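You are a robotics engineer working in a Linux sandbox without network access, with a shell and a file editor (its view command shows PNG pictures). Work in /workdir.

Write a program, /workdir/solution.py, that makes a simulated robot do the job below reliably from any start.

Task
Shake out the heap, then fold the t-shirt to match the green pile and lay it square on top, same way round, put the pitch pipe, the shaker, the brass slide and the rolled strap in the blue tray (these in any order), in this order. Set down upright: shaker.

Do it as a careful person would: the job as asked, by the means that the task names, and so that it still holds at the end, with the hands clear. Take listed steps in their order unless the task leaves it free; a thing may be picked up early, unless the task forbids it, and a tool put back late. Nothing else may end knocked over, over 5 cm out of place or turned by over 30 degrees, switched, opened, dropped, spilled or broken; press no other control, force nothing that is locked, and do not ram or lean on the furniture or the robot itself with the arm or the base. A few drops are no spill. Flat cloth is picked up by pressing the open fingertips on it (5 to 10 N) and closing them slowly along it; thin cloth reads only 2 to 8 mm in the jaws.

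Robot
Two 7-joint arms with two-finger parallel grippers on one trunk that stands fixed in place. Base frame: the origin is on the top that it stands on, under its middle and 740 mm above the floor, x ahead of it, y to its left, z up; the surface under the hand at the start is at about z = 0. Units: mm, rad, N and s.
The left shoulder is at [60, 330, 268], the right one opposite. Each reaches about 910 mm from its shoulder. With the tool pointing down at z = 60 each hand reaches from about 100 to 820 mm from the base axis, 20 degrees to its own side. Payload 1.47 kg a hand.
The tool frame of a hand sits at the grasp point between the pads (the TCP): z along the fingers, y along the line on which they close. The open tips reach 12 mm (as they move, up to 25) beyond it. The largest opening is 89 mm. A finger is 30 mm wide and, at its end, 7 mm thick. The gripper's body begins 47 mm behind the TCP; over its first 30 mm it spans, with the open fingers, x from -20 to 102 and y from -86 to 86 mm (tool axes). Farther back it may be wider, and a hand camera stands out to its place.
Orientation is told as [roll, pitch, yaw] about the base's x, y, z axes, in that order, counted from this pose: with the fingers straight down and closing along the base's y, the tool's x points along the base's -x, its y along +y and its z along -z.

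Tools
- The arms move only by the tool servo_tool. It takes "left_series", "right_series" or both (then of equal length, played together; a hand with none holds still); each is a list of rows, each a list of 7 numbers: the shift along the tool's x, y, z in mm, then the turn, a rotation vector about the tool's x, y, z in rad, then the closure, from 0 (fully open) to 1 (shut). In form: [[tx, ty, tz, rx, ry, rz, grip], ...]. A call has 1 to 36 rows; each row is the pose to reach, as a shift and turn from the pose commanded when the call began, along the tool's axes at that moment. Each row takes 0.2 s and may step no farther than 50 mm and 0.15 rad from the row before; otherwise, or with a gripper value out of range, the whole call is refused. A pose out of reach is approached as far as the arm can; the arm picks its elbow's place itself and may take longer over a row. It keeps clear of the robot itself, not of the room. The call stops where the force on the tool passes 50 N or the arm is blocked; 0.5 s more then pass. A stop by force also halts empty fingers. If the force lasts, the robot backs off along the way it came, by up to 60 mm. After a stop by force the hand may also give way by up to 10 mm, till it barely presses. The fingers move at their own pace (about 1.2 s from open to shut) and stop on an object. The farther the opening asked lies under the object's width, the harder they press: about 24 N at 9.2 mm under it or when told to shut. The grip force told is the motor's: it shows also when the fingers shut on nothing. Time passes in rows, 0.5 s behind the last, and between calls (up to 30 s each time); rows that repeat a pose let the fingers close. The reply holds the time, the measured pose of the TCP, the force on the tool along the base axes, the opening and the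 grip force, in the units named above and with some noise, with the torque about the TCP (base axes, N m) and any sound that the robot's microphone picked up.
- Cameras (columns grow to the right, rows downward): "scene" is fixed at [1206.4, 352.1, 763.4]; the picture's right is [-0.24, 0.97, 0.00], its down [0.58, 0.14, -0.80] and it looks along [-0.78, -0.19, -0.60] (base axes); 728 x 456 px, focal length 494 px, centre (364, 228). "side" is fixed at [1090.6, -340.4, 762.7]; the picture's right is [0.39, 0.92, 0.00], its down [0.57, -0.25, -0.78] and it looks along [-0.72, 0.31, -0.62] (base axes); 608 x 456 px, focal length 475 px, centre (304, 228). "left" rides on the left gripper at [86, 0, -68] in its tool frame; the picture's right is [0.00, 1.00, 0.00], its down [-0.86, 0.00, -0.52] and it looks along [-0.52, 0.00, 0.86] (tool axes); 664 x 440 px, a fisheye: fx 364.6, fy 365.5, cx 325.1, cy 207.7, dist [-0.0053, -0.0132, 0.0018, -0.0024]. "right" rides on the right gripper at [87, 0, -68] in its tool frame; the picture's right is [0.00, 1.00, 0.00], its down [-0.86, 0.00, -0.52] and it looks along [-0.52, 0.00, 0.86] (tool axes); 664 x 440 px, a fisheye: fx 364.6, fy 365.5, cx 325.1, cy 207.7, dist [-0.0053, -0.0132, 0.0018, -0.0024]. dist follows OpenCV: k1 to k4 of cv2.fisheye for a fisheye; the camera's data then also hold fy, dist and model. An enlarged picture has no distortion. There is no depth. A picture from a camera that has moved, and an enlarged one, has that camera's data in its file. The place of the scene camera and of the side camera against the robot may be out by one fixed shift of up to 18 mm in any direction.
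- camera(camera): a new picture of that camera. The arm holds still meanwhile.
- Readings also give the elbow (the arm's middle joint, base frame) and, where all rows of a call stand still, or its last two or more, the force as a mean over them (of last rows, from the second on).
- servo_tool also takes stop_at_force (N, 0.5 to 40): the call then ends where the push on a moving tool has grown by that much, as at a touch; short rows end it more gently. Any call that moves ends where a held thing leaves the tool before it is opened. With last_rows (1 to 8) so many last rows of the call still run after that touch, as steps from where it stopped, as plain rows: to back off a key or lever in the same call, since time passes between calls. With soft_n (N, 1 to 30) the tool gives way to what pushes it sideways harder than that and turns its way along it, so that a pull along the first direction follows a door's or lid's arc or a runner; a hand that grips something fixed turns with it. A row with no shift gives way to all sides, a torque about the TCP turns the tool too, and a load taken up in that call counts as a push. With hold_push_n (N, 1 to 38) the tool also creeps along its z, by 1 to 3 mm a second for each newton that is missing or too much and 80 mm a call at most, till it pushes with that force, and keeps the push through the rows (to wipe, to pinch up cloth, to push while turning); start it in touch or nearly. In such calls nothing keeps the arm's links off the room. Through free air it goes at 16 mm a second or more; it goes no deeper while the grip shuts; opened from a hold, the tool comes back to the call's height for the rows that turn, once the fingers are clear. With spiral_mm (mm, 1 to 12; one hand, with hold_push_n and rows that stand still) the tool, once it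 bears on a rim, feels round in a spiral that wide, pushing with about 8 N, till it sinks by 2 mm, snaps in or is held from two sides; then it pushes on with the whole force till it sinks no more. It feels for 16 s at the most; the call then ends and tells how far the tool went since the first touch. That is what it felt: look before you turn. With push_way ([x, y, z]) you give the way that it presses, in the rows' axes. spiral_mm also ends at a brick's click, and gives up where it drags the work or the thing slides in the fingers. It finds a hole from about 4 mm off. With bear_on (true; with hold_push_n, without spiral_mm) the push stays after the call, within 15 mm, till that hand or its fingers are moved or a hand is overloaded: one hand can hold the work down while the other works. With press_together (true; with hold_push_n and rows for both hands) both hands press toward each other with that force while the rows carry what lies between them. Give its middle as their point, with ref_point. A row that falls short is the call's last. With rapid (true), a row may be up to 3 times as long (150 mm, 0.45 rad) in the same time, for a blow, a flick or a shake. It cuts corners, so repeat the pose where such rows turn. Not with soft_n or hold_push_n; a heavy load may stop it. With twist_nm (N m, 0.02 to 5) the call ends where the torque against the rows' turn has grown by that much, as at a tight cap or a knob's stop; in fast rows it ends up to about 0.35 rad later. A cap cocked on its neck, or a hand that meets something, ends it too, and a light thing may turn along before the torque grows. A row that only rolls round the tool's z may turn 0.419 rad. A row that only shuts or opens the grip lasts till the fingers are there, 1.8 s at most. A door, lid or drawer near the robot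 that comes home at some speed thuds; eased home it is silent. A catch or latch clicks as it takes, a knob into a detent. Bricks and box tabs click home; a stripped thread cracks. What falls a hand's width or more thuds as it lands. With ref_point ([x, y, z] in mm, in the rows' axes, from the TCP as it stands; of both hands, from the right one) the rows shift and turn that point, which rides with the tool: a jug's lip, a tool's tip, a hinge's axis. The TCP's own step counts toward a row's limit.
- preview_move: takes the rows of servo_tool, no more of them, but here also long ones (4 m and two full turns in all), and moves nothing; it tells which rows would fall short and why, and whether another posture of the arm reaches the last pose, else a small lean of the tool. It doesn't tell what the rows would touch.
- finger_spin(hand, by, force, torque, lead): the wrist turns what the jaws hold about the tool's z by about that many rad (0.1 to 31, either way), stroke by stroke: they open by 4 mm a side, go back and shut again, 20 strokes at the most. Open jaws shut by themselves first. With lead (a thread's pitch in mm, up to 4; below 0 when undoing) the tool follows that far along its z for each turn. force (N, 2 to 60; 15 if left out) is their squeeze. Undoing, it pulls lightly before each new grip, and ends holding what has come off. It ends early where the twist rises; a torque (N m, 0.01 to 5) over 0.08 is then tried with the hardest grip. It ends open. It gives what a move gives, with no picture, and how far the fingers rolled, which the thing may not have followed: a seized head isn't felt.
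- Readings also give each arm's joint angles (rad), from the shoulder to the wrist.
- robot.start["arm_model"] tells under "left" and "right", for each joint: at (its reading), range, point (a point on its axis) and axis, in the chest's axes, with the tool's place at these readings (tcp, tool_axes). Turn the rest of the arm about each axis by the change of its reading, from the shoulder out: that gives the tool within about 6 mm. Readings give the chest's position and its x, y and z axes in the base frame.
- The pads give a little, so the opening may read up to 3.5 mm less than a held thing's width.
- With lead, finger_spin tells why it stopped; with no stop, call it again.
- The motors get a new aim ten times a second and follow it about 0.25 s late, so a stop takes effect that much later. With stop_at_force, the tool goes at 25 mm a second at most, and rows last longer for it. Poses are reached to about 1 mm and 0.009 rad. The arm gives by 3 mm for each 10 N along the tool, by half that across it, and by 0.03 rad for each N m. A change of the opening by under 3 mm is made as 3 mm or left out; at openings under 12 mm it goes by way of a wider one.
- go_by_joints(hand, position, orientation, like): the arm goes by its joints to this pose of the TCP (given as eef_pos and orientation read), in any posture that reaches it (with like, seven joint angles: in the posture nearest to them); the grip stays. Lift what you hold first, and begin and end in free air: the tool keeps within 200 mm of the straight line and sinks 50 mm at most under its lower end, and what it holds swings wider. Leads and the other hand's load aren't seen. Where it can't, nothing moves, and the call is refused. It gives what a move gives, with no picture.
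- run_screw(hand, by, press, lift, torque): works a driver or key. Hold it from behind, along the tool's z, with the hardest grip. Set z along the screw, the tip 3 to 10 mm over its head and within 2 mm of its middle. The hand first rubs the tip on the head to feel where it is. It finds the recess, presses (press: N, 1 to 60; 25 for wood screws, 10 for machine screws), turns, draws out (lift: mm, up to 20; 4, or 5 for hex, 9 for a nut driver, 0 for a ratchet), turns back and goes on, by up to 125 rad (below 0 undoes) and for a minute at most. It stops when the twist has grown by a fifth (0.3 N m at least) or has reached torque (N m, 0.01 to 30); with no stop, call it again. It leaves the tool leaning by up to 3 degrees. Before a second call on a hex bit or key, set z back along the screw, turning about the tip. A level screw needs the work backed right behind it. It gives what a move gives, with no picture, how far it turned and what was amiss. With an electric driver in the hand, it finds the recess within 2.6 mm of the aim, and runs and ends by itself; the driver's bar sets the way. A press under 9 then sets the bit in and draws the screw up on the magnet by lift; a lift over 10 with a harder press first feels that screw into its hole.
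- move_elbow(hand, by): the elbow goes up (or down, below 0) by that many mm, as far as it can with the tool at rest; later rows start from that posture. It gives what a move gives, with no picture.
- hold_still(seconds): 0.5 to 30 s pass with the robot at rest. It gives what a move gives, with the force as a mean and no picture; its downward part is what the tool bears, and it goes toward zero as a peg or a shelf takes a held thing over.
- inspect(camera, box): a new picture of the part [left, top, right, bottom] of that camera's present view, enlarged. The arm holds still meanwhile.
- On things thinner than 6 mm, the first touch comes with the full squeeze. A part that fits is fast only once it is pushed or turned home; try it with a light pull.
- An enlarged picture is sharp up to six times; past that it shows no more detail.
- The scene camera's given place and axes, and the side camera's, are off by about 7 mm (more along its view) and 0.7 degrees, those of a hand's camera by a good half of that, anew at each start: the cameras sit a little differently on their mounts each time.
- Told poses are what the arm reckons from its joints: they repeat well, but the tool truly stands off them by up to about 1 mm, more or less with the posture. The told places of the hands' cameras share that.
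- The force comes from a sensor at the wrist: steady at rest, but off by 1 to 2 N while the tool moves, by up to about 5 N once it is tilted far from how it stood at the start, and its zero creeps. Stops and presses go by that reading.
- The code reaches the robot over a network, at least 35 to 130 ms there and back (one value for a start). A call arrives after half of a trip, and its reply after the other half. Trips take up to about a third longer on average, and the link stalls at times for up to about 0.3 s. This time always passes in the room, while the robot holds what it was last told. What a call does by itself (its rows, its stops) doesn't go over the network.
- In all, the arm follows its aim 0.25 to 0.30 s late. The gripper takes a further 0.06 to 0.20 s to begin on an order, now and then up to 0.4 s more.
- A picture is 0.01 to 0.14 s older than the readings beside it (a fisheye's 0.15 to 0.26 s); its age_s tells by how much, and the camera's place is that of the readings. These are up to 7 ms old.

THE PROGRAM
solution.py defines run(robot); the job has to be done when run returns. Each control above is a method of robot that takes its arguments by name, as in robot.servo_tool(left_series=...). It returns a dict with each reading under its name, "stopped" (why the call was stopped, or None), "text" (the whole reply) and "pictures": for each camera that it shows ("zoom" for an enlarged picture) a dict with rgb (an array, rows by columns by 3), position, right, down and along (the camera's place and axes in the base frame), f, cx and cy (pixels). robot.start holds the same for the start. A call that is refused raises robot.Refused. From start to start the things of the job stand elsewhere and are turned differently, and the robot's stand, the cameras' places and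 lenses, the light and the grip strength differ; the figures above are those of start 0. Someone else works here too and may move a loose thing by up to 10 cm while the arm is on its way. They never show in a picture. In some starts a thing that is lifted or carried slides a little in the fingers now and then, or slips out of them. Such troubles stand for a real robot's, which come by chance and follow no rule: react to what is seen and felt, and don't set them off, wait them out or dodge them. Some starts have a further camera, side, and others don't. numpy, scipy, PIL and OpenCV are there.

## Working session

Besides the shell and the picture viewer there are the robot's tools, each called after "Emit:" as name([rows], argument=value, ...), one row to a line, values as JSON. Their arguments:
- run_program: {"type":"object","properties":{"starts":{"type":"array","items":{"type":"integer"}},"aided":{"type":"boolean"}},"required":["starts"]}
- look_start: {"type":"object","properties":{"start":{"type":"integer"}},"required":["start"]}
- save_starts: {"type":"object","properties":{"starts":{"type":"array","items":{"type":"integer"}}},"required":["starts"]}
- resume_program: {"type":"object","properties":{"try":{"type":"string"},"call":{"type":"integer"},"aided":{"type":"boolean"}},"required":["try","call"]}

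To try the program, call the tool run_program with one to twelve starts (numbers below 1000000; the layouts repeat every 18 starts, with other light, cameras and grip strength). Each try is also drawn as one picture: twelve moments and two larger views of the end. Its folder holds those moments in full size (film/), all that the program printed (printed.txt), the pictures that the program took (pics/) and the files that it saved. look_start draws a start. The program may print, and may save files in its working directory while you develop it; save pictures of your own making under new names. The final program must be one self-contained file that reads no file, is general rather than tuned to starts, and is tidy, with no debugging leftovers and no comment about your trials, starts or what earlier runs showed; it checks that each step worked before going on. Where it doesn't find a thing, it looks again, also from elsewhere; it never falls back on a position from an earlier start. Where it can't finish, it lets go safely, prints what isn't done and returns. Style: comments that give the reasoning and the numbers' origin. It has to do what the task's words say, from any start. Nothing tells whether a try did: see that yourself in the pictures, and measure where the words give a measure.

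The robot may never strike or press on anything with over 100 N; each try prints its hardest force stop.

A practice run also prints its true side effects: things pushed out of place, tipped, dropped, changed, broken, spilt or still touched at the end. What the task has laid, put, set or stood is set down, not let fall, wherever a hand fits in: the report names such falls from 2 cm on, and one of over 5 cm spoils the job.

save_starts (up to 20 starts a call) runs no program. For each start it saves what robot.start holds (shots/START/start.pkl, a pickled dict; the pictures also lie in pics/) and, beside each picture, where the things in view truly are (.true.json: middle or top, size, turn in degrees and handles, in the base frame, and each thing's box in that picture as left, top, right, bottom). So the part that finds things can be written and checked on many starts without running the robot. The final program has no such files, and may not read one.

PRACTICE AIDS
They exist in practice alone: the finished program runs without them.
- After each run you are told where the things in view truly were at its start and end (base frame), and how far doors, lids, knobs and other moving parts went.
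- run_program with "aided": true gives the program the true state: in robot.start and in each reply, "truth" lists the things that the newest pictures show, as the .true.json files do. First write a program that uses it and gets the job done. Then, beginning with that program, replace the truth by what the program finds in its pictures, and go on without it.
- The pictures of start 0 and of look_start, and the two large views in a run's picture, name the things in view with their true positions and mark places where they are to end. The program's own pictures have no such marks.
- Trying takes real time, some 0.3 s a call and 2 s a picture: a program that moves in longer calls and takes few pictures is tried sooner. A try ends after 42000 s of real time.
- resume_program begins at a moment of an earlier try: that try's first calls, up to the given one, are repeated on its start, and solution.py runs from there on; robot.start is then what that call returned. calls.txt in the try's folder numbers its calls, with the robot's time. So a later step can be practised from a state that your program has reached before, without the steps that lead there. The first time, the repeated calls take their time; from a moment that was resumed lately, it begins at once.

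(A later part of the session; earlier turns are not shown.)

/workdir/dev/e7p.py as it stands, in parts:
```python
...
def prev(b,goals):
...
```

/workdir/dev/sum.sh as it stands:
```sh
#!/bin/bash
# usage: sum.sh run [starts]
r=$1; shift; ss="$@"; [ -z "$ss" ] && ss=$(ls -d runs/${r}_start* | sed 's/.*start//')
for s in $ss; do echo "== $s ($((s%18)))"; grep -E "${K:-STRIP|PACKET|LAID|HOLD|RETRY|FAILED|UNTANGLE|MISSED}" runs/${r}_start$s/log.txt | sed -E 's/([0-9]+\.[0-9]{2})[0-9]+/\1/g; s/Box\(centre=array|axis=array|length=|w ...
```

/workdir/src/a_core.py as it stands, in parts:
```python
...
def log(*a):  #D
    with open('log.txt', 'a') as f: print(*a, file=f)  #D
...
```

```bash
cd /workdir; echo 181; sed -n '/^LAID/,$p' runs/017_start181/log.txt | cut -c1-250 | head -48; grep -E "grasp|TROUBLE" runs/017_start181/log.txt; echo 196; grep -B4 -A3 UNTANGLE runs/017_start196/log.txt | cut -c1-400
```

```text
181
LAID Box(centre=array([ 285.94, -327.03]), axis=array([ 0.99, -0.11]), length=227.02494625699495, width=184.96291117762595) [-113.38  -92.97] [112.32  93.19] Box(centre=array([ 286.59, -326.78]), axis=array([ 0.99, -0.1 ]), length=215.88538581361385,
  t=214.0 dt=3.0 wall=9 n=6 {'rapid': True} l:[301.8, 397.3, 355.9] e=2 F[-0.1, -0.3, 0.1] w=88.8 E[-162, 249, 448] r:[330.7, -580.3, 381.3] e=2 F[-0.3, -0.4, 0.0] w=88.8 E[27, -286, 560]
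   see ('pitch', 0.3, [182.0, 424.0], None) ('shake', 0.8, [173.0, 318.0], None) ('brass', 3.8, [139.0, 759.0], array([0., 1.])) ('brass', 0.8, [257.0, 407.0], None) ('rolle', 0.5, [257.0, 332.0], None)
SKETCH 13 things [40.   15.74] (680, 760) 00:43:24
   err
grasp brass slide 7.5 [1. 0.] 0 18.0
  t=215.6 dt=1.6 wall=4 n=3 {'rapid': True} l:[256.1, 408.5, 147.5] e=2 F[-0.2, 0.0, 0.0] w=42.3 E[-126, 249, 485]
   there brass slide 0.91
  t=216.7 dt=1.1 wall=4 n=2  l:[256.1, 407.8, 85.6] e=2 F[-0.3, -0.3, 0.0] w=42.3 E[-89, 266, 517]
  t=218.9 dt=2.2 wall=8 n=8 {'stop_at_force': 6} l:[256.2, 408.4, 47.5] e=2 F[-0.1, -0.1, -0.1] w=42.3 E[-41, 286, 544]
  t=220.4 dt=1.5 wall=7 n=1  l:[256.1, 408.3, 47.5] e=2 F[-0.2, -0.3, 0.0] w=24.9 E[-41, 286, 544]
  t=223.8 dt=3.4 wall=17 n=10  l:[434.8, 378.7, 91.3] e=2 F[-0.3, -0.2, -1.0] w=24.9 E[94, 330, 563]
  t=227.5 dt=3.7 wall=19 n=16 {'stop_at_force': 3} l:[435.3, 378.5, 51.5] e=7 F[-0.4, -0.3, 0.8] w=24.9 E[126, 341, 558] stopped in row 16 (left hand): the force on the tool changed by as much as was asked; the commanded pose now lies on the row's li
   set brass slide True 0.5
  t=228.7 dt=1.2 wall=6 n=1  l:[435.3, 378.5, 51.5] e=0 F[0.0, -0.3, 0.2] w=35.3 E[126, 341, 558]
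  t=229.9 dt=1.2 wall=4 n=2  l:[435.5, 378.2, 121.6] e=0 F[-0.1, -0.4, -0.3] w=35.3 E[72, 325, 565]
  t=232.3 dt=2.4 wall=8 n=5 {'rapid': True} l:[279.2, 370.5, 355.2] e=1 F[0.0, -0.4, -0.1] w=88.5 E[-188, 265, 418] r:[330.2, -581.3, 381.2] e=2 F[-0.1, -0.1, 0.1] w=88.8 E[28, -288, 561]
   see ('pitch', 0.4, [182.0, 424.0], None) ('pitch', 3.5, [72.0, 740.0], None) ('shake', 0.3, [173.0, 319.0], None) ('rolle', 0.6, [257.0, 332.0], None)
SKETCH 14 things [ 40.   -11.42] (680, 760) 00:44:46
   err
  t=234.6 dt=2.3 wall=7 n=4 {'rapid': True} l:[220.0, 540.1, 355.8] e=1 F[-0.1, -0.5, 0.1] w=88.5 E[-170, 270, 447] r:[330.6, -581.0, 380.8] e=1 F[-0.2, -0.1, -0.2] w=88.8 E[28, -288, 561]
   see ('pitch', 0.5, [185.0, 422.0], None) ('shake', 0.6, [177.0, 317.0], None) ('brass', 1.1, [440.0, 382.0], None) ('rolle', 0.6, [258.0, 333.0], None)
SKETCH 15 things [ 40.   158.17] (680, 760) 00:44:55
   err
grasp rolled strap 6.9 [1. 0.] 0 45.4
  t=236.4 dt=1.8 wall=4 n=4 {'rapid': True} l:[256.9, 331.8, 134.8] e=1 F[-0.2, -0.2, -0.1] w=63.3 E[-158, 294, 466]
   there rolled strap 0.94
  t=237.5 dt=1.1 wall=3 n=2  l:[257.2, 330.9, 74.4] e=1 F[0.2, -0.4, 0.0] w=63.3 E[-115, 291, 505]
  t=238.7 dt=1.2 wall=4 n=8 {'stop_at_force': 6} l:[257.8, 331.0, 68.0] e=32 F[0.1, -0.3, 0.1] w=63.3 E[-108, 267, 506] left hand out of reach, approached as far as the arm can: row 2 (row 2: the arm would meet the robot's body; short by 3.0 mm and 0
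  t=240.5 dt=1.8 wall=6 n=1  l:[257.7, 331.0, 67.9] e=0 F[0.1, -0.3, 0.2] w=0.0 E[-108, 267, 506]
TROUBLE the rolled strap was missed
  t=242.3 dt=1.8 wall=6 n=1  l:[257.7, 331.0, 67.8] e=0 F[0.0, 0.1, 0.0] w=70.3 E[-108, 267, 506]
  t=243.7 dt=1.4 wall=5 n=4 {'rapid': True} l:[300.2, 370.5, 356.1] e=1 F[-0.1, -0.4, 0.0] w=88.5 E[-165, 236, 437] r:[330.6, -580.9, 380.8] e=1 F[0.1, -0.6, -0.1] w=88.8 E[28, -288, 561]
   see ('pitch', 0.5, [182.0, 424.0], None) ('pitch', 3.6, [84.0, 740.0], None) ('shake', 0.6, [174.0, 319.0], None) ('rolle', 0.5, [257.0, 332.0], None)
SKETCH 16 things [ 40.   -11.22] (680, 760) 00:45:28
   err
  t=245.3 dt=1.6 wall=5 n=4 {'rapid': True} l:[240.3, 540.5, 356.0] e=1 F[-0.1, -0.2, 0.0] w=88.5 E[-138, 249, 474] r:[330.7, -580.9, 380.8] e=1 F[0.1, -0.2, 0.3] w=88.8 E[28, -288, 561]
   see ('pitch', 0.6, [184.0, 424.0], None) ('shake', 0.6, [177.0, 319.0], None) ('brass', 1.1, [439.0, 383.0], None) ('rolle', 0.8, [259.0, 335.0], None)
SKETCH 17 things [ 40.   158.48] (680, 760) 00:45:34
   err
grasp rolled strap 6.9 [1. 0.] 0 45.2
  t=247.0 dt=1.7 wall=5 n=4 {'rapid': True} l:[255.8, 332.3, 135.1] e=1 F[0.0, 0.1, 0.1] w=62.7 E[-157, 267, 461]
   there rolled strap 0.94
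  t=248.2 dt=1.2 wall=4 n=2  l:[256.2, 332.8, 74.8] e=1 F[0.0, -0.3, 0.2] w=62.7 E[-118, 280, 502]
  t=249.3 dt=1.1 wall=4 n=8 {'stop_at_force': 6} l:[256.7, 332.5, 68.9] e=33 F[0.0, -0.2, -0.1] w=62.7 E[-110, 261, 502] left hand out of reach, approached as far as the arm can: row 2 (row 2: the arm would meet the robot's body; short by 4.0 mm and 
  t=251.1 dt=1.8 wall=6 n=1  l:[256.7, 332.5, 68.8] e=0 F[-0.1, -0.1, 0.0] w=0.0 E[-110, 261, 502]
TROUBLE the rolled strap was missed
  t=252.9 dt=1.8 wall=6 n=1  l:[256.7, 332.5, 68.7] e=0 F[-0.1, 0.0, -0.2] w=70.0 E[-109, 262, 503]
grasp brass slide 7.5 [1. 0.] 0 18.0
grasp rolled strap 6.9 [1. 0.] 0 45.4
TROUBLE the rolled strap was missed
grasp rolled strap 6.9 [1. 0.] 0 45.2
TROUBLE the rolled strap was missed
grasp rolled strap 6.9 [1. 0.] 0 45.5
TROUBLE the rolled strap was missed
grasp rolled strap 6.9 [1. 0.] 0 45.7
TROUBLE the rolled strap was missed
grasp rolled strap 6.9 [1. 0.] 0 45.5
TROUBLE the rolled strap was missed
grasp rolled strap 6.9 [1. 0.] 0 45.3
TROUBLE the rolled strap was missed
grasp rolled strap 6.9 [1. 0.] 0 45.3
TROUBLE the rolled strap was missed
grasp rolled strap 6.9 [1. 0.] 0 45.5
TROUBLE the rolled strap was missed
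grasp rolled strap 6.9 [1. 0.] 0 45.7
TROUBLE the rolled strap was missed
grasp rolled strap 6.9 [1. 0.] 0 45.4
grasp pitch pipe 4.0 [1. 0.] -0.2 17.8
grasp shaker 3.3 [1. 0.] -0.2 31.1
196
   see ('pitch', 0.5, [132.0, 217.0], None) ('shake', 0.6, [145.0, 149.0], None) ('rolle', 0.7, [312.0, 225.0], None)
SKETCH 15 things [  40.   -197.69] (680, 760) 00:41:29
   err
  t=233.1 dt=1.8 wall=6 n=4 {'rapid': True} l:[187.6, 320.4, 357.0] e=39 F[0.6, -0.1, -0.2] w=88.7 E[44, 622, 325] r:[331.9, -580.4, 380.5] e=2 F[-0.7, -0.3, -0.2] w=88.7 E[-18, -349, 555] left hand out of reach, approached as far as the arm can: row 3 (row 3: joint 3 at its end (1 is at the shoulder); short by 38.0 mm and 0.035 rad)
UNTANGLE
  t=241.9 dt=1.6 wall=5 n=5 {'rapid': True} l:[174.2, 357.2, 354.5] e=2 F[0.5, 0.1, -0.1] w=88.7 E[-220, 238, 314] r:[330.3, -579.8, 380.2] e=0 F[-0.6, -0.2, -0.5] w=88.7 E[-38, -385, 544]
   see ('pitch', 0.7, [132.0, 213.0], None) ('shake', 0.6, [146.0, 144.0], None) ('brass', 1.1, [381.0, 149.0], None) ('rolle', 2.0, [310.0, 226.0], None)
SKETCH 16 things [ 40.   -26.97] (680, 760) 00:42:04
```

```bash
cd /workdir; cat > dev/pinches.py <<'E'
import re,glob,sys
for d in sorted(g for r in sys.argv[1:] for g in glob.glob(f'runs/{r}_start*')):
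    L=open(d+'/log.txt').read().split('\n'); out=[]; prev={}; stage='S'; pend={}
    for l in L:
        if l.startswith('LAID') or l.startswith('FAILED'): break
        if l.startswith('SPREAD'): stage='H' if 'array' in l else 'S'; out.append('|')
        if l.startswith('sleeve'): stage='v'
        if l.startswith('hem corner'): stage='c'
        if l.startswith('half'): stage='F'
        if l.startswith('transfer'): stage='T'
        for m in re.finditer(r'([lr]):\[([-\d., ]+)\] e=\d+ F\[([-\d., ]+)\] w=([\d.]+)',l):
            h=m[1]; z=float(m[2].split(',')[2]); f=float(m[3].split(',')[2]); w=float(m[4])
            if h in pend:
                if w<15: pend[h][1]=min(pend[h][1],w)
                else: i,mn=pend.pop(h); out[i]+=f'>{mn}'
            if h in prev and prev[h][0]>20 and w<15 and z<50 and ' n=1 ' in l: out.append(f'{stage}{h}{prev[h][1]:.0f}N:{w}'); pend[h]=[len(out)-1,w]
            prev[h]=(w,f)
    print(d[5:],*out)
E
python3 dev/pinches.py 016 017
```

```text
016_start144 | Sl5N:2.1>2.1 Sr5N:2.1>1.6 | Hl3N:4.8>4.8 Hr4N:4.4>3.9 cl3N:4.4>3.9 cl3N:5.3>5.3 vl3N:2.3>2.3 vl8N:4.4>3.9 Fl3N:2.3>2.3 Fr3N:2.3>2.3 Tl5N:6.9>6.4 Tr5N:7.1>6.9
016_start145 | Sl2N:3.2>2.6 Sr4N:1.9>1.9 | Hl6N:5.8>5.8 Hr3N:2.6>2.6 cl5N:2.6>2.6 cr4N:2.9>2.9
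016_start146 | Sl3N:2.5>1.9 Sr4N:1.9>1.6 | Hl3N:4.0>4.0 Hr4N:4.0>4.0 cr3N:5.3>5.3 cr6N:2.8>2.8 vr8N:2.5>2.5 vr9N:4.0>3.7 Fl4N:1.9>1.9 Fr5N:2.8>2.5 Tl6N:4.0>4.0 Tr8N:6.8>6.5
016_start147 | Sl2N:3.2 Sr2N:2.4
016_start148 | Sl2N:4.1>2.2 Sr4N:2.2>2.2 | Hl5N:4.4>4.1 Hr2N:3.3>3.3 vl8N:3.7>3.7 vl10N:4.1>3.7 cl6N:1.9>1.9 cl10N:6.3>3.3 Fl4N:2.2>2.2 Fr4N:5.5>4.8 Tl6N:7.0>6.7 Tr4N:7.8>6.3
016_start149 | Sl3N:2.5>2.5 Sr5N:3.1>2.8 | Hl3N:4.7>4.7 Hr3N:4.7>3.1 vl6N:3.7>3.1 vr10N:4.0>3.7 cl3N:1.9>1.9 cr3N:4.7>4.7 Fl4N:2.8>2.8 Fr5N:4.0>3.7 Tl3N:7.8>7.1 Tr5N:8.1>7.8
016_start150 | Sl2N:2.0>2.0 Sr2N:2.0>1.6 | Hl5N:3.6>3.2 Hr4N:3.6>3.6 cl5N:2.4>2.4 cr5N:2.8>2.8 vl5N:4.0>4.0 vr8N:3.2>3.2 Fl4N:4.0>2.0 Fr3N:3.2>3.2 Tl6N:7.2>6.4 Tr4N:8.0>7.6
016_start151 | Sl3N:3.6 Sr4N:2.0
016_start153 | Sl3N:2.1>2.1 Sr6N:2.1>2.1 | Hl4N:3.5>3.5 Hr3N:3.5>3.5 cl4N:3.5>3.5 cr4N:2.4>2.1 vl6N:3.5>3.5 vr6N:3.1>2.8 Fl3N:3.1>2.8 Fr4N:4.9>4.5 Tl5N:8.4>8.0 Tr4N:8.0>7.7
016_start155 | Sr3N:2.0>2.0 | Sl3N:3.2>2.7 Sr3N:2.0>2.0 | Hl2N:4.8>4.8 Hr5N:4.1>4.1 cr4N:2.4>2.4 cr3N:0.0>0.0 cr2N:2.4>1.5 vl6N:2.4>2.4 vr6N:4.8>4.8 Fl5N:2.0>2.0 Fr3N:3.6>3.6 Tl6N:8.0>8.0 Tr6N:8.0>6.8
016_start156 | Sr2N:2.0>2.0 | Sl3N:3.2>3.2 Sr3N:2.8>2.4 | Hl4N:4.0>4.0 Hr4N:2.4>2.4 cl4N:2.8>2.8 cr3N:2.4>2.4 vl8N:3.2>2.8 vr9N:4.8>4.0 Fl4N:2.8>2.4 Fr4N:6.8>6.4 Tl8N:6.0>5.6 Tr4N:8.0>7.2
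016_start160 | Sl2N:3.2>2.4 Sr7N:2.9>2.9 | Hl6N:4.5>4.5 Hr4N:2.9>2.9 cr5N:4.0>3.5 cr4N:2.4>2.4 vr7N:5.6>2.4 vr8N:4.8>4.5 Fl5N:4.5>2.4 Fr6N:5.6>4.8 Tl7N:6.4>6.1 Tr6N:9.1>8.3
017_start181 | Sl4N:3.6>2.5 Sr3N:2.0>2.0 | Hl6N:3.6>2.0 Hr3N:3.6>3.1 vl8N:4.8>2.5 vr10N:5.9>3.6 cl5N:3.9>3.9 cr3N:4.5>2.8 Fl4N:3.1>2.5 Fr4N:3.9>3.9 Tl5N:8.1>7.3 Tr5N:7.6>7.3
017_start182 | Sl3N:2.9>2.3 Sr4N:2.9>2.3 | Hl2N:5.2>5.2 Hr3N:2.9>2.9 vr2N:4.3>4.0 vr5N:3.2>3.2 cr5N:5.2>3.2 Fl4N:2.9>2.9 Fr2N:4.0>3.6 Tl5N:7.6>7.2 Tr3N:6.8>6.5
017_start183 | Sl2N:3.6>2.1 Sr4N:2.1>1.5 | Hl4N:4.4>2.5 Hr3N:4.4>4.4 vl8N:3.2>2.9 vl6N:4.8>4.4 cl3N:2.5>2.5 cl4N:5.5>5.1 Fl4N:2.9>2.9 Fr3N:4.0>3.6 Tl5N:7.6>7.2 Tr5N:8.4>7.6
017_start187 | Sl4N:2.8>2.8 Sr5N:3.2>3.2 | Hl4N:2.3>2.3 Hr4N:2.3>2.3 vl10N:4.4>2.8 vl10N:3.9>3.7 cl6N:3.9>3.7 cl4N:3.7>3.7 Fl3N:3.9>3.7 Fr4N:3.7>3.7 Tl6N:9.2>8.7 Tr5N:8.7>8.1
017_start188 | Sl2N:3.6>2.4 Sr5N:2.4>2.0 | Hl6N:4.3>4.1 Hr3N:5.2>5.2 vl8N:3.2>3.2 vl10N:4.3>4.1 cl7N:1.5>1.5 cl5N:4.1>4.1 Fl4N:3.6>3.6 Fr4N:4.3>4.1 Tl5N:8.0>6.9 Tr4N:9.7>9.2
017_start190 | Sr2N:3.3>2.6 | Sl4N:4.0>3.6 Sr4N:4.3>4.0 | Hl5N:4.0>4.0 Hr4N:3.3>3.3 vl11N:4.3>4.0 vr6N:4.0>3.6 cl4N:1.3>1.3 Fl5N:4.3>4.3 Fr3N:5.6>5.0 Tl6N:8.2>7.6 Tr4N:7.9>7.6
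017_start192 | Sr3N:2.0>2.0 | Sl2N:3.3>2.9 Sr2N:2.0>2.0 | Hl3N:4.4>2.9 Hr4N:3.3>3.3 vl7N:5.9>3.5 vr5N:4.8>2.9 cl2N:1.5>1.5 cr4N:4.4>4.0 Fl4N:2.4>2.4 Fr4N:2.9>2.4 Tl5N:6.4>5.9 Tr5N:8.4>7.3
017_start193 | Sl3N:2.1>2.1 Sr4N:2.1>2.1 | Hl5N:5.3>4.8 Hr6N:2.3>2.3 vl4N:3.2>3.2 vr10N:4.4>3.9 cl4N:2.8>2.8 cr6N:3.7>3.7 Fl5N:4.8>4.8 Fr3N:3.9>3.2 Tl4N:8.1>7.1 Tr4N:7.6>5.3
017_start194 | Sl2N:1.2>0.7 Sr2N:3.1>3.1 | Hl7N:4.1>3.6 Hr9N:4.1>3.6 | Sl7N:3.6>3.6 Sr6N:4.1>3.6 | Sl2N:4.3>4.1 Sr3N:3.6>3.6 | Sl3N:6.0>4.8 Sr6N:5.3>4.8 | Sl3N:4.1>4.1 Sr5N:4.8>2.4 | Sl3N:3.6>3.6 Sr6N:3.6>3.1
017_start195 | Sl2N:2.7>2.3 Sr7N:2.1>1.7 | Hl3N:4.0>3.6 Hr3N:5.2>2.7 vl8N:2.7>2.7 vl5N:2.3>2.3 cl4N:2.1>2.1 cl5N:4.4>4.4 Fl5N:3.6>2.7 Fr5N:3.1>2.7 Tl6N:8.4>8.0 Tr7N:8.0>6.3
017_start196 | Sl3N:2.0>2.0 Sr5N:3.1>2.7 | Hl5N:4.8>4.8 Hr4N:2.7>2.7 vr5N:4.4>4.4 vr3N:2.7>2.7 cr5N:2.4>2.4 cr3N:4.1>2.4 Fl4N:0.0>0.0 Fr3N:3.1>3.1 Fl4N:4.4>4.1 Tl6N:8.2>7.5 Tr4N:8.2>7.5
017_start197 | Sl2N:2.8>2.8 Sr2N:2.5>2.5 | Hl5N:2.8>2.8 Hr2N:2.8>2.8 vl11N:2.5>2.5 vl8N:5.3>3.1 cl5N:1.1>1.1 cl5N:2.8>2.8 cl3N:4.5>4.5 Fl6N:4.8>4.5 Fr4N:3.1>3.1 Tl6N:9.2>8.4 Tr3N:8.4>7.6
```

```bash
cd /workdir; ls runs/017_start182/film runs/017_start194; python3 - <<'E'
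import cv2,numpy as np,re,glob
ims=[]
for d,ks in (('runs/017_start194',range(4,15)),):
    for f in sorted(glob.glob(d+'/k*_*.jpg')):
        if 'things' in f or 'near' in f: continue
        im=cv2.imread(f); h,w=im.shape[:2]
        im=im[20:640, 850-380:850+520]; cv2.putText(im,f[-14:],(3,25),0,0.9,(255,255,255),2); ims.append(cv2.resize(im,None,fx=.55,fy=.55))
while len(ims)%4: ims.append(ims[0]*0)
cv2.imwrite('viz/s.jpg',np.vstack([np.hstack(ims[i:i+4]) for i in range(0,len(ims),4)]))
E
```

```text
runs/017_start182/film:
00_0s.png
01_17s.png
02_40s.png
03_59s.png
04_79s.png
05_100s.png
06_119s.png
07_145s.png
08_164s.png
09_210s.png
10_248s.png
11_290s.png

runs/017_start194:
calls.txt
film
film.png
k01_things.jpg
k02_things.jpg
k03_near.jpg
k04_tips.jpg
k05_spread.jpg
k06_tips.jpg
k07_spread.jpg
k08_tips.jpg
k09_spread.jpg
k10_tips.jpg
k11_spread.jpg
k12_tips.jpg
k13_spread.jpg
k14_tips.jpg
k15_spread.jpg
k16_things.jpg
k17_things.jpg
k18_things.jpg
k19_things.jpg
k20_things.jpg
k21_things.jpg
k22_things.jpg
k23_things.jpg
k24_things.jpg
log.txt
pics
printed.txt
solution.py
```

View /workdir/viz/s.jpg

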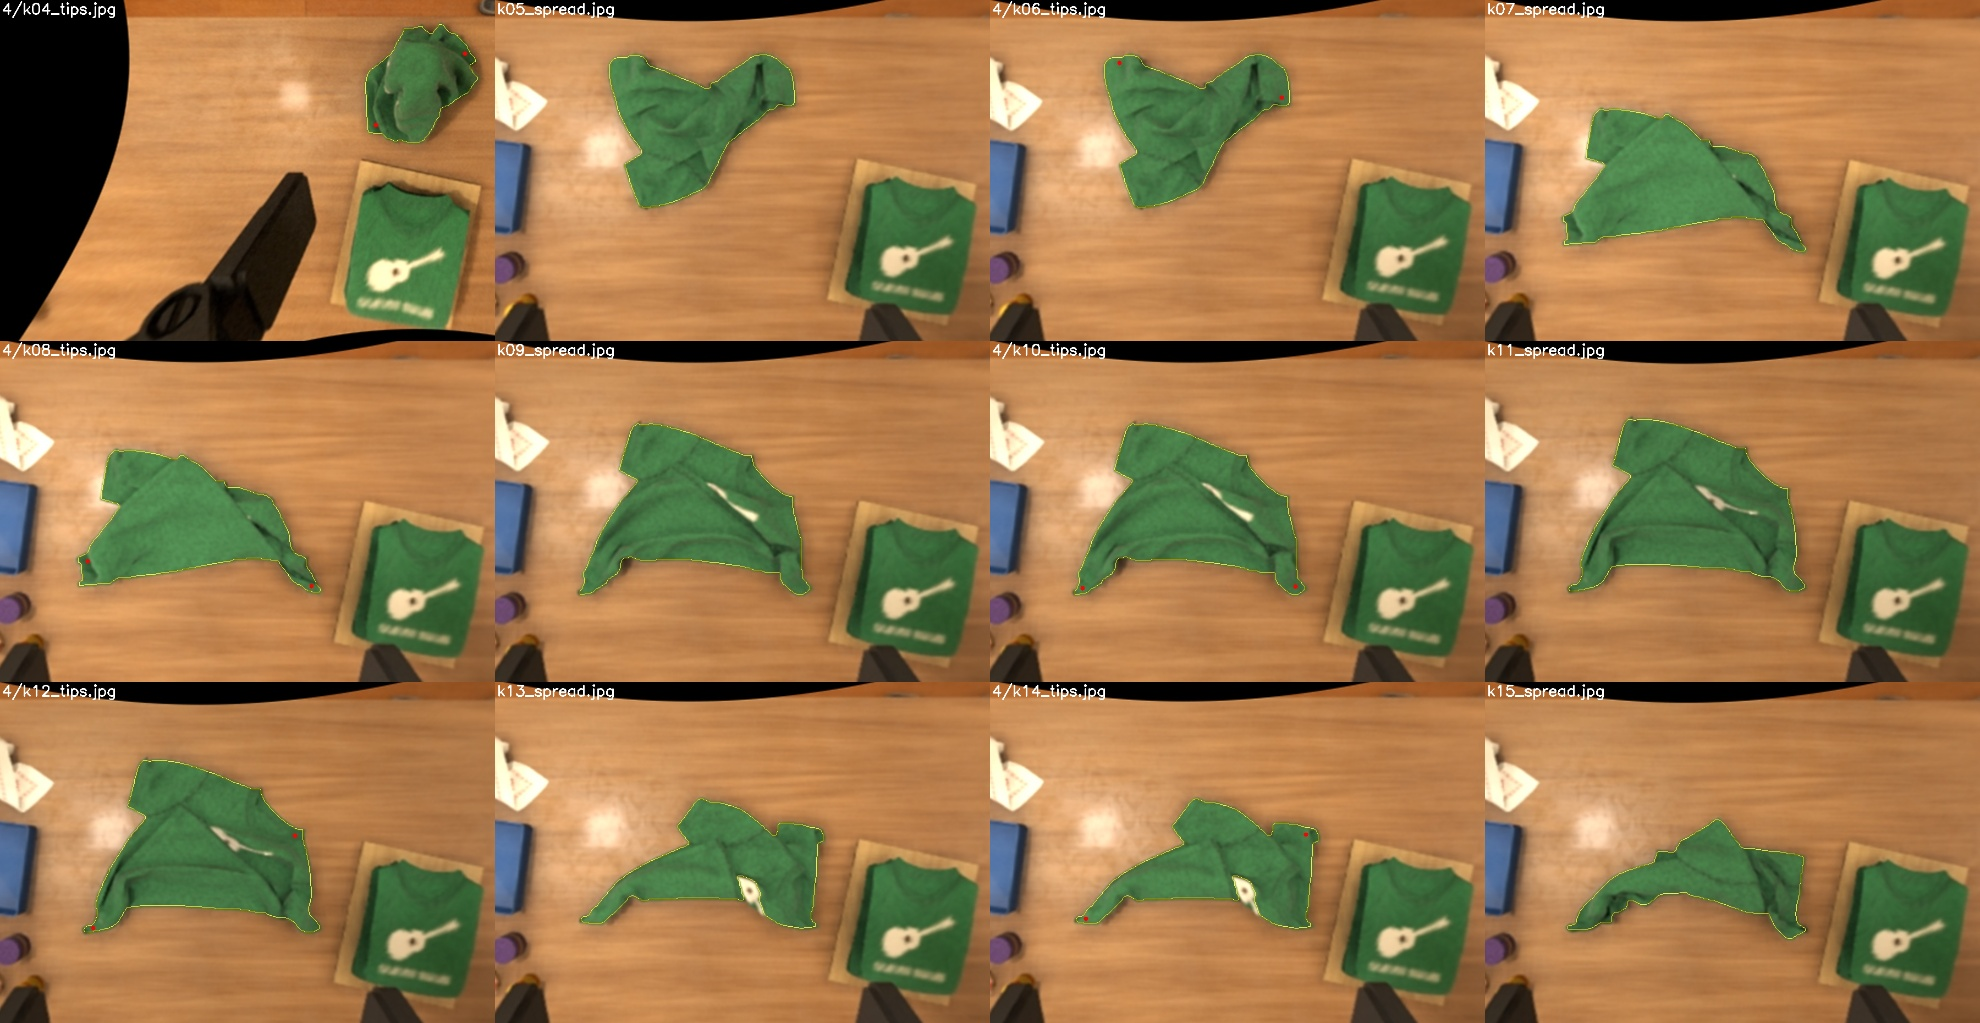

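```bash
cd /workdir; ONLY='spread|fold' python3 dev/stages.py 017 viz/s.jpg 182 190 195 187; K='hem corner|sleeve |BODY' dev/sum.sh 017 182 190 195 187; grep -h "stop_at_force': 1.5" runs/01[67]_start*/log.txt | grep -o "w=[0-9.]*" | sort | uniq -c;  grep -h "stop_at_force': 1.2" runs/017_start*/log.txt | cut -c1-220 | sed -E 's/E\[[^]]*\]//g'
```

```text
== 182 (2)
BODY ([ 425.82, -110.78]), ([1. , 0.01]), 436.35, 323.73)
sleeve 1 [124.9 214.39]
sleeve -1 [ 125.47 -211.63]
hem corner 1 -8.81 98.87
hem corner -1 -64.86 -158.05
== 190 (10)
BODY ([470.42, -37.1 ]), ([ 1. , -0.02]), 430.44, 317.70)
sleeve 1 [125.19 182.05]
sleeve -1 [ 120.97 -209.17]
hem corner 1 -41.87 140.19
hem corner -1 3.74 -101.79
== 195 (15)
BODY ([446.95, 147.13]), ([ 1., -0.]), 430.08, 322.63)
sleeve 1 [124.4 191.7]
sleeve -1 [ 124.4 -210.3]
hem corner 1 -38.10 147.02
hem corner -1 -5.79 -118.73
== 187 (7)
BODY ([439.03, 264.19]), ([1. , 0.01]), 441.57, 321.26)
sleeve 1 [130.73 187.13]
sleeve -1 [ 122.47 -222.5 ]
hem corner 1 -45.22 144.77
hem corner -1 -57.48 -147.15
     24 w=0.0
  t=49.5 dt=2.0 wall=62 n=19 {'stop_at_force': 1.2} l:[520.1, 254.0, 431.3] e=43 F[0.0, -1.2, -0.3] w=2.5  r:[518.3, -175.8, 431.6] e=41 F[-0.1, 1.5, -0.2] w=2.0  stopped in row 7 (right 
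  t=46.2 dt=2.4 wall=82 n=19 {'stop_at_force': 1.2} l:[519.1, 113.2, 429.3] e=35 F[0.0, -0.2, -0.6] w=2.3  r:[519.8, -331.9, 429.6] e=34 F[-0.2, 0.4, -0.5] w=2.3  stopped in row 9 (right 
  t=45.9 dt=2.2 wall=62 n=19 {'stop_at_force': 1.2} l:[519.9, 334.3, 430.3] e=41 F[0.1, -0.9, -0.4] w=3.2  r:[519.6, -101.1, 430.5] e=38 F[0.0, 0.9, 0.1] w=1.5  stopped in row 8 (left han
  t=44.9 dt=1.9 wall=65 n=19 {'stop_at_force': 1.2} l:[519.6, 381.9, 429.3] e=45 F[0.1, -1.1, 0.0] w=2.8  r:[519.1, -43.5, 430.5] e=44 F[0.2, 1.5, -0.3] w=3.2  stopped in row 6 (left hand
  t=50.7 dt=2.0 wall=48 n=19 {'stop_at_force': 1.2} l:[518.9, 310.3, 431.6] e=42 F[0.3, -1.4, -0.3] w=2.4  r:[520.7, -120.7, 431.0] e=41 F[0.0, 1.5, -0.1] w=2.0  stopped in row 7 (right h
  t=66.2 dt=1.6 wall=68 n=19 {'stop_at_force': 1.2} l:[520.9, 168.7, 430.3] e=48 F[0.0, -0.7, -0.2] w=3.6  r:[518.8, -250.3, 430.4] e=47 F[0.0, 0.8, -0.4] w=4.0  stopped in row 5 (right h
  t=63.0 dt=1.5 wall=51 n=19 {'stop_at_force': 1.2} l:[521.8, 213.8, 429.6] e=51 F[-0.2, -1.3, -0.5] w=2.9  r:[518.8, -200.2, 430.6] e=49 F[0.2, 1.2, 0.2] w=2.0  stopped in row 4 (left ha
  t=47.7 dt=3.8 wall=137 n=19 {'stop_at_force': 1.2} l:[520.7, 256.6, 429.3] e=16 F[0.2, -0.7, -0.2] w=2.1  r:[520.4, -226.4, 431.3] e=15 F[0.2, 0.9, -0.3] w=2.1  stopped in row 16 (left 
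  t=95.8 dt=2.6 wall=91 n=19 {'stop_at_force': 1.2} l:[520.5, 234.2, 430.5] e=33 F[0.0, -1.2, -0.5] w=3.6  r:[518.7, -213.3, 424.1] e=34 F[-0.3, 1.0, -0.5] w=3.6  stopped in row 10 (right
  t=124.8 dt=4.6 wall=141 n=19 {'stop_at_force': 1.2} l:[519.6, 263.9, 430.0] e=3 F[0.1, -1.6, -0.2] w=4.1  r:[520.6, -244.1, 430.5] e=3 F[-0.1, 1.5, -0.5] w=3.6  stopped in row 19 (right
  t=151.4 dt=4.3 wall=183 n=19 {'stop_at_force': 1.2} l:[520.5, 267.5, 429.2] e=1 F[0.1, -1.5, -0.7] w=4.8  r:[519.6, -246.6, 429.4] e=1 F[0.0, 1.3, -0.7] w=4.8 
  t=179.5 dt=3.6 wall=124 n=19 {'stop_at_force': 1.2} l:[519.6, 249.5, 430.0] e=18 F[0.0, -1.4, -0.5] w=4.1  r:[519.5, -228.3, 429.0] e=18 F[0.1, 1.1, -0.7] w=2.9  stopped in row 15 (righ
  t=203.6 dt=3.6 wall=95 n=19 {'stop_at_force': 1.2} l:[520.4, 251.6, 430.2] e=16 F[0.3, -1.3, -0.6] w=3.6  r:[520.5, -230.8, 430.1] e=16 F[-0.2, 1.5, -0.7] w=3.1  stopped in row 15 (left
  t=52.0 dt=2.2 wall=62 n=19 {'stop_at_force': 1.2} l:[519.9, 364.9, 431.4] e=39 F[-0.1, -0.7, -0.3] w=2.3  r:[520.8, -70.2, 429.9] e=40 F[0.0, 0.5, 0.0] w=1.7  stopped in row 8 (left han
  t=46.5 dt=3.4 wall=131 n=19 {'stop_at_force': 1.2} l:[520.2, 116.7, 431.0] e=20 F[0.4, -1.0, -0.6] w=2.0  r:[519.4, -355.8, 429.7] e=21 F[-0.3, 0.9, -0.3] w=3.1  stopped in row 14 (left
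  t=45.2 dt=1.6 wall=75 n=19 {'stop_at_force': 1.2} l:[520.2, 335.1, 430.8] e=48 F[0.3, -0.9, -0.2] w=2.8  r:[518.9, -83.6, 429.8] e=48 F[-0.2, 0.8, -0.1] w=2.5  stopped in row 5 (left ha
```

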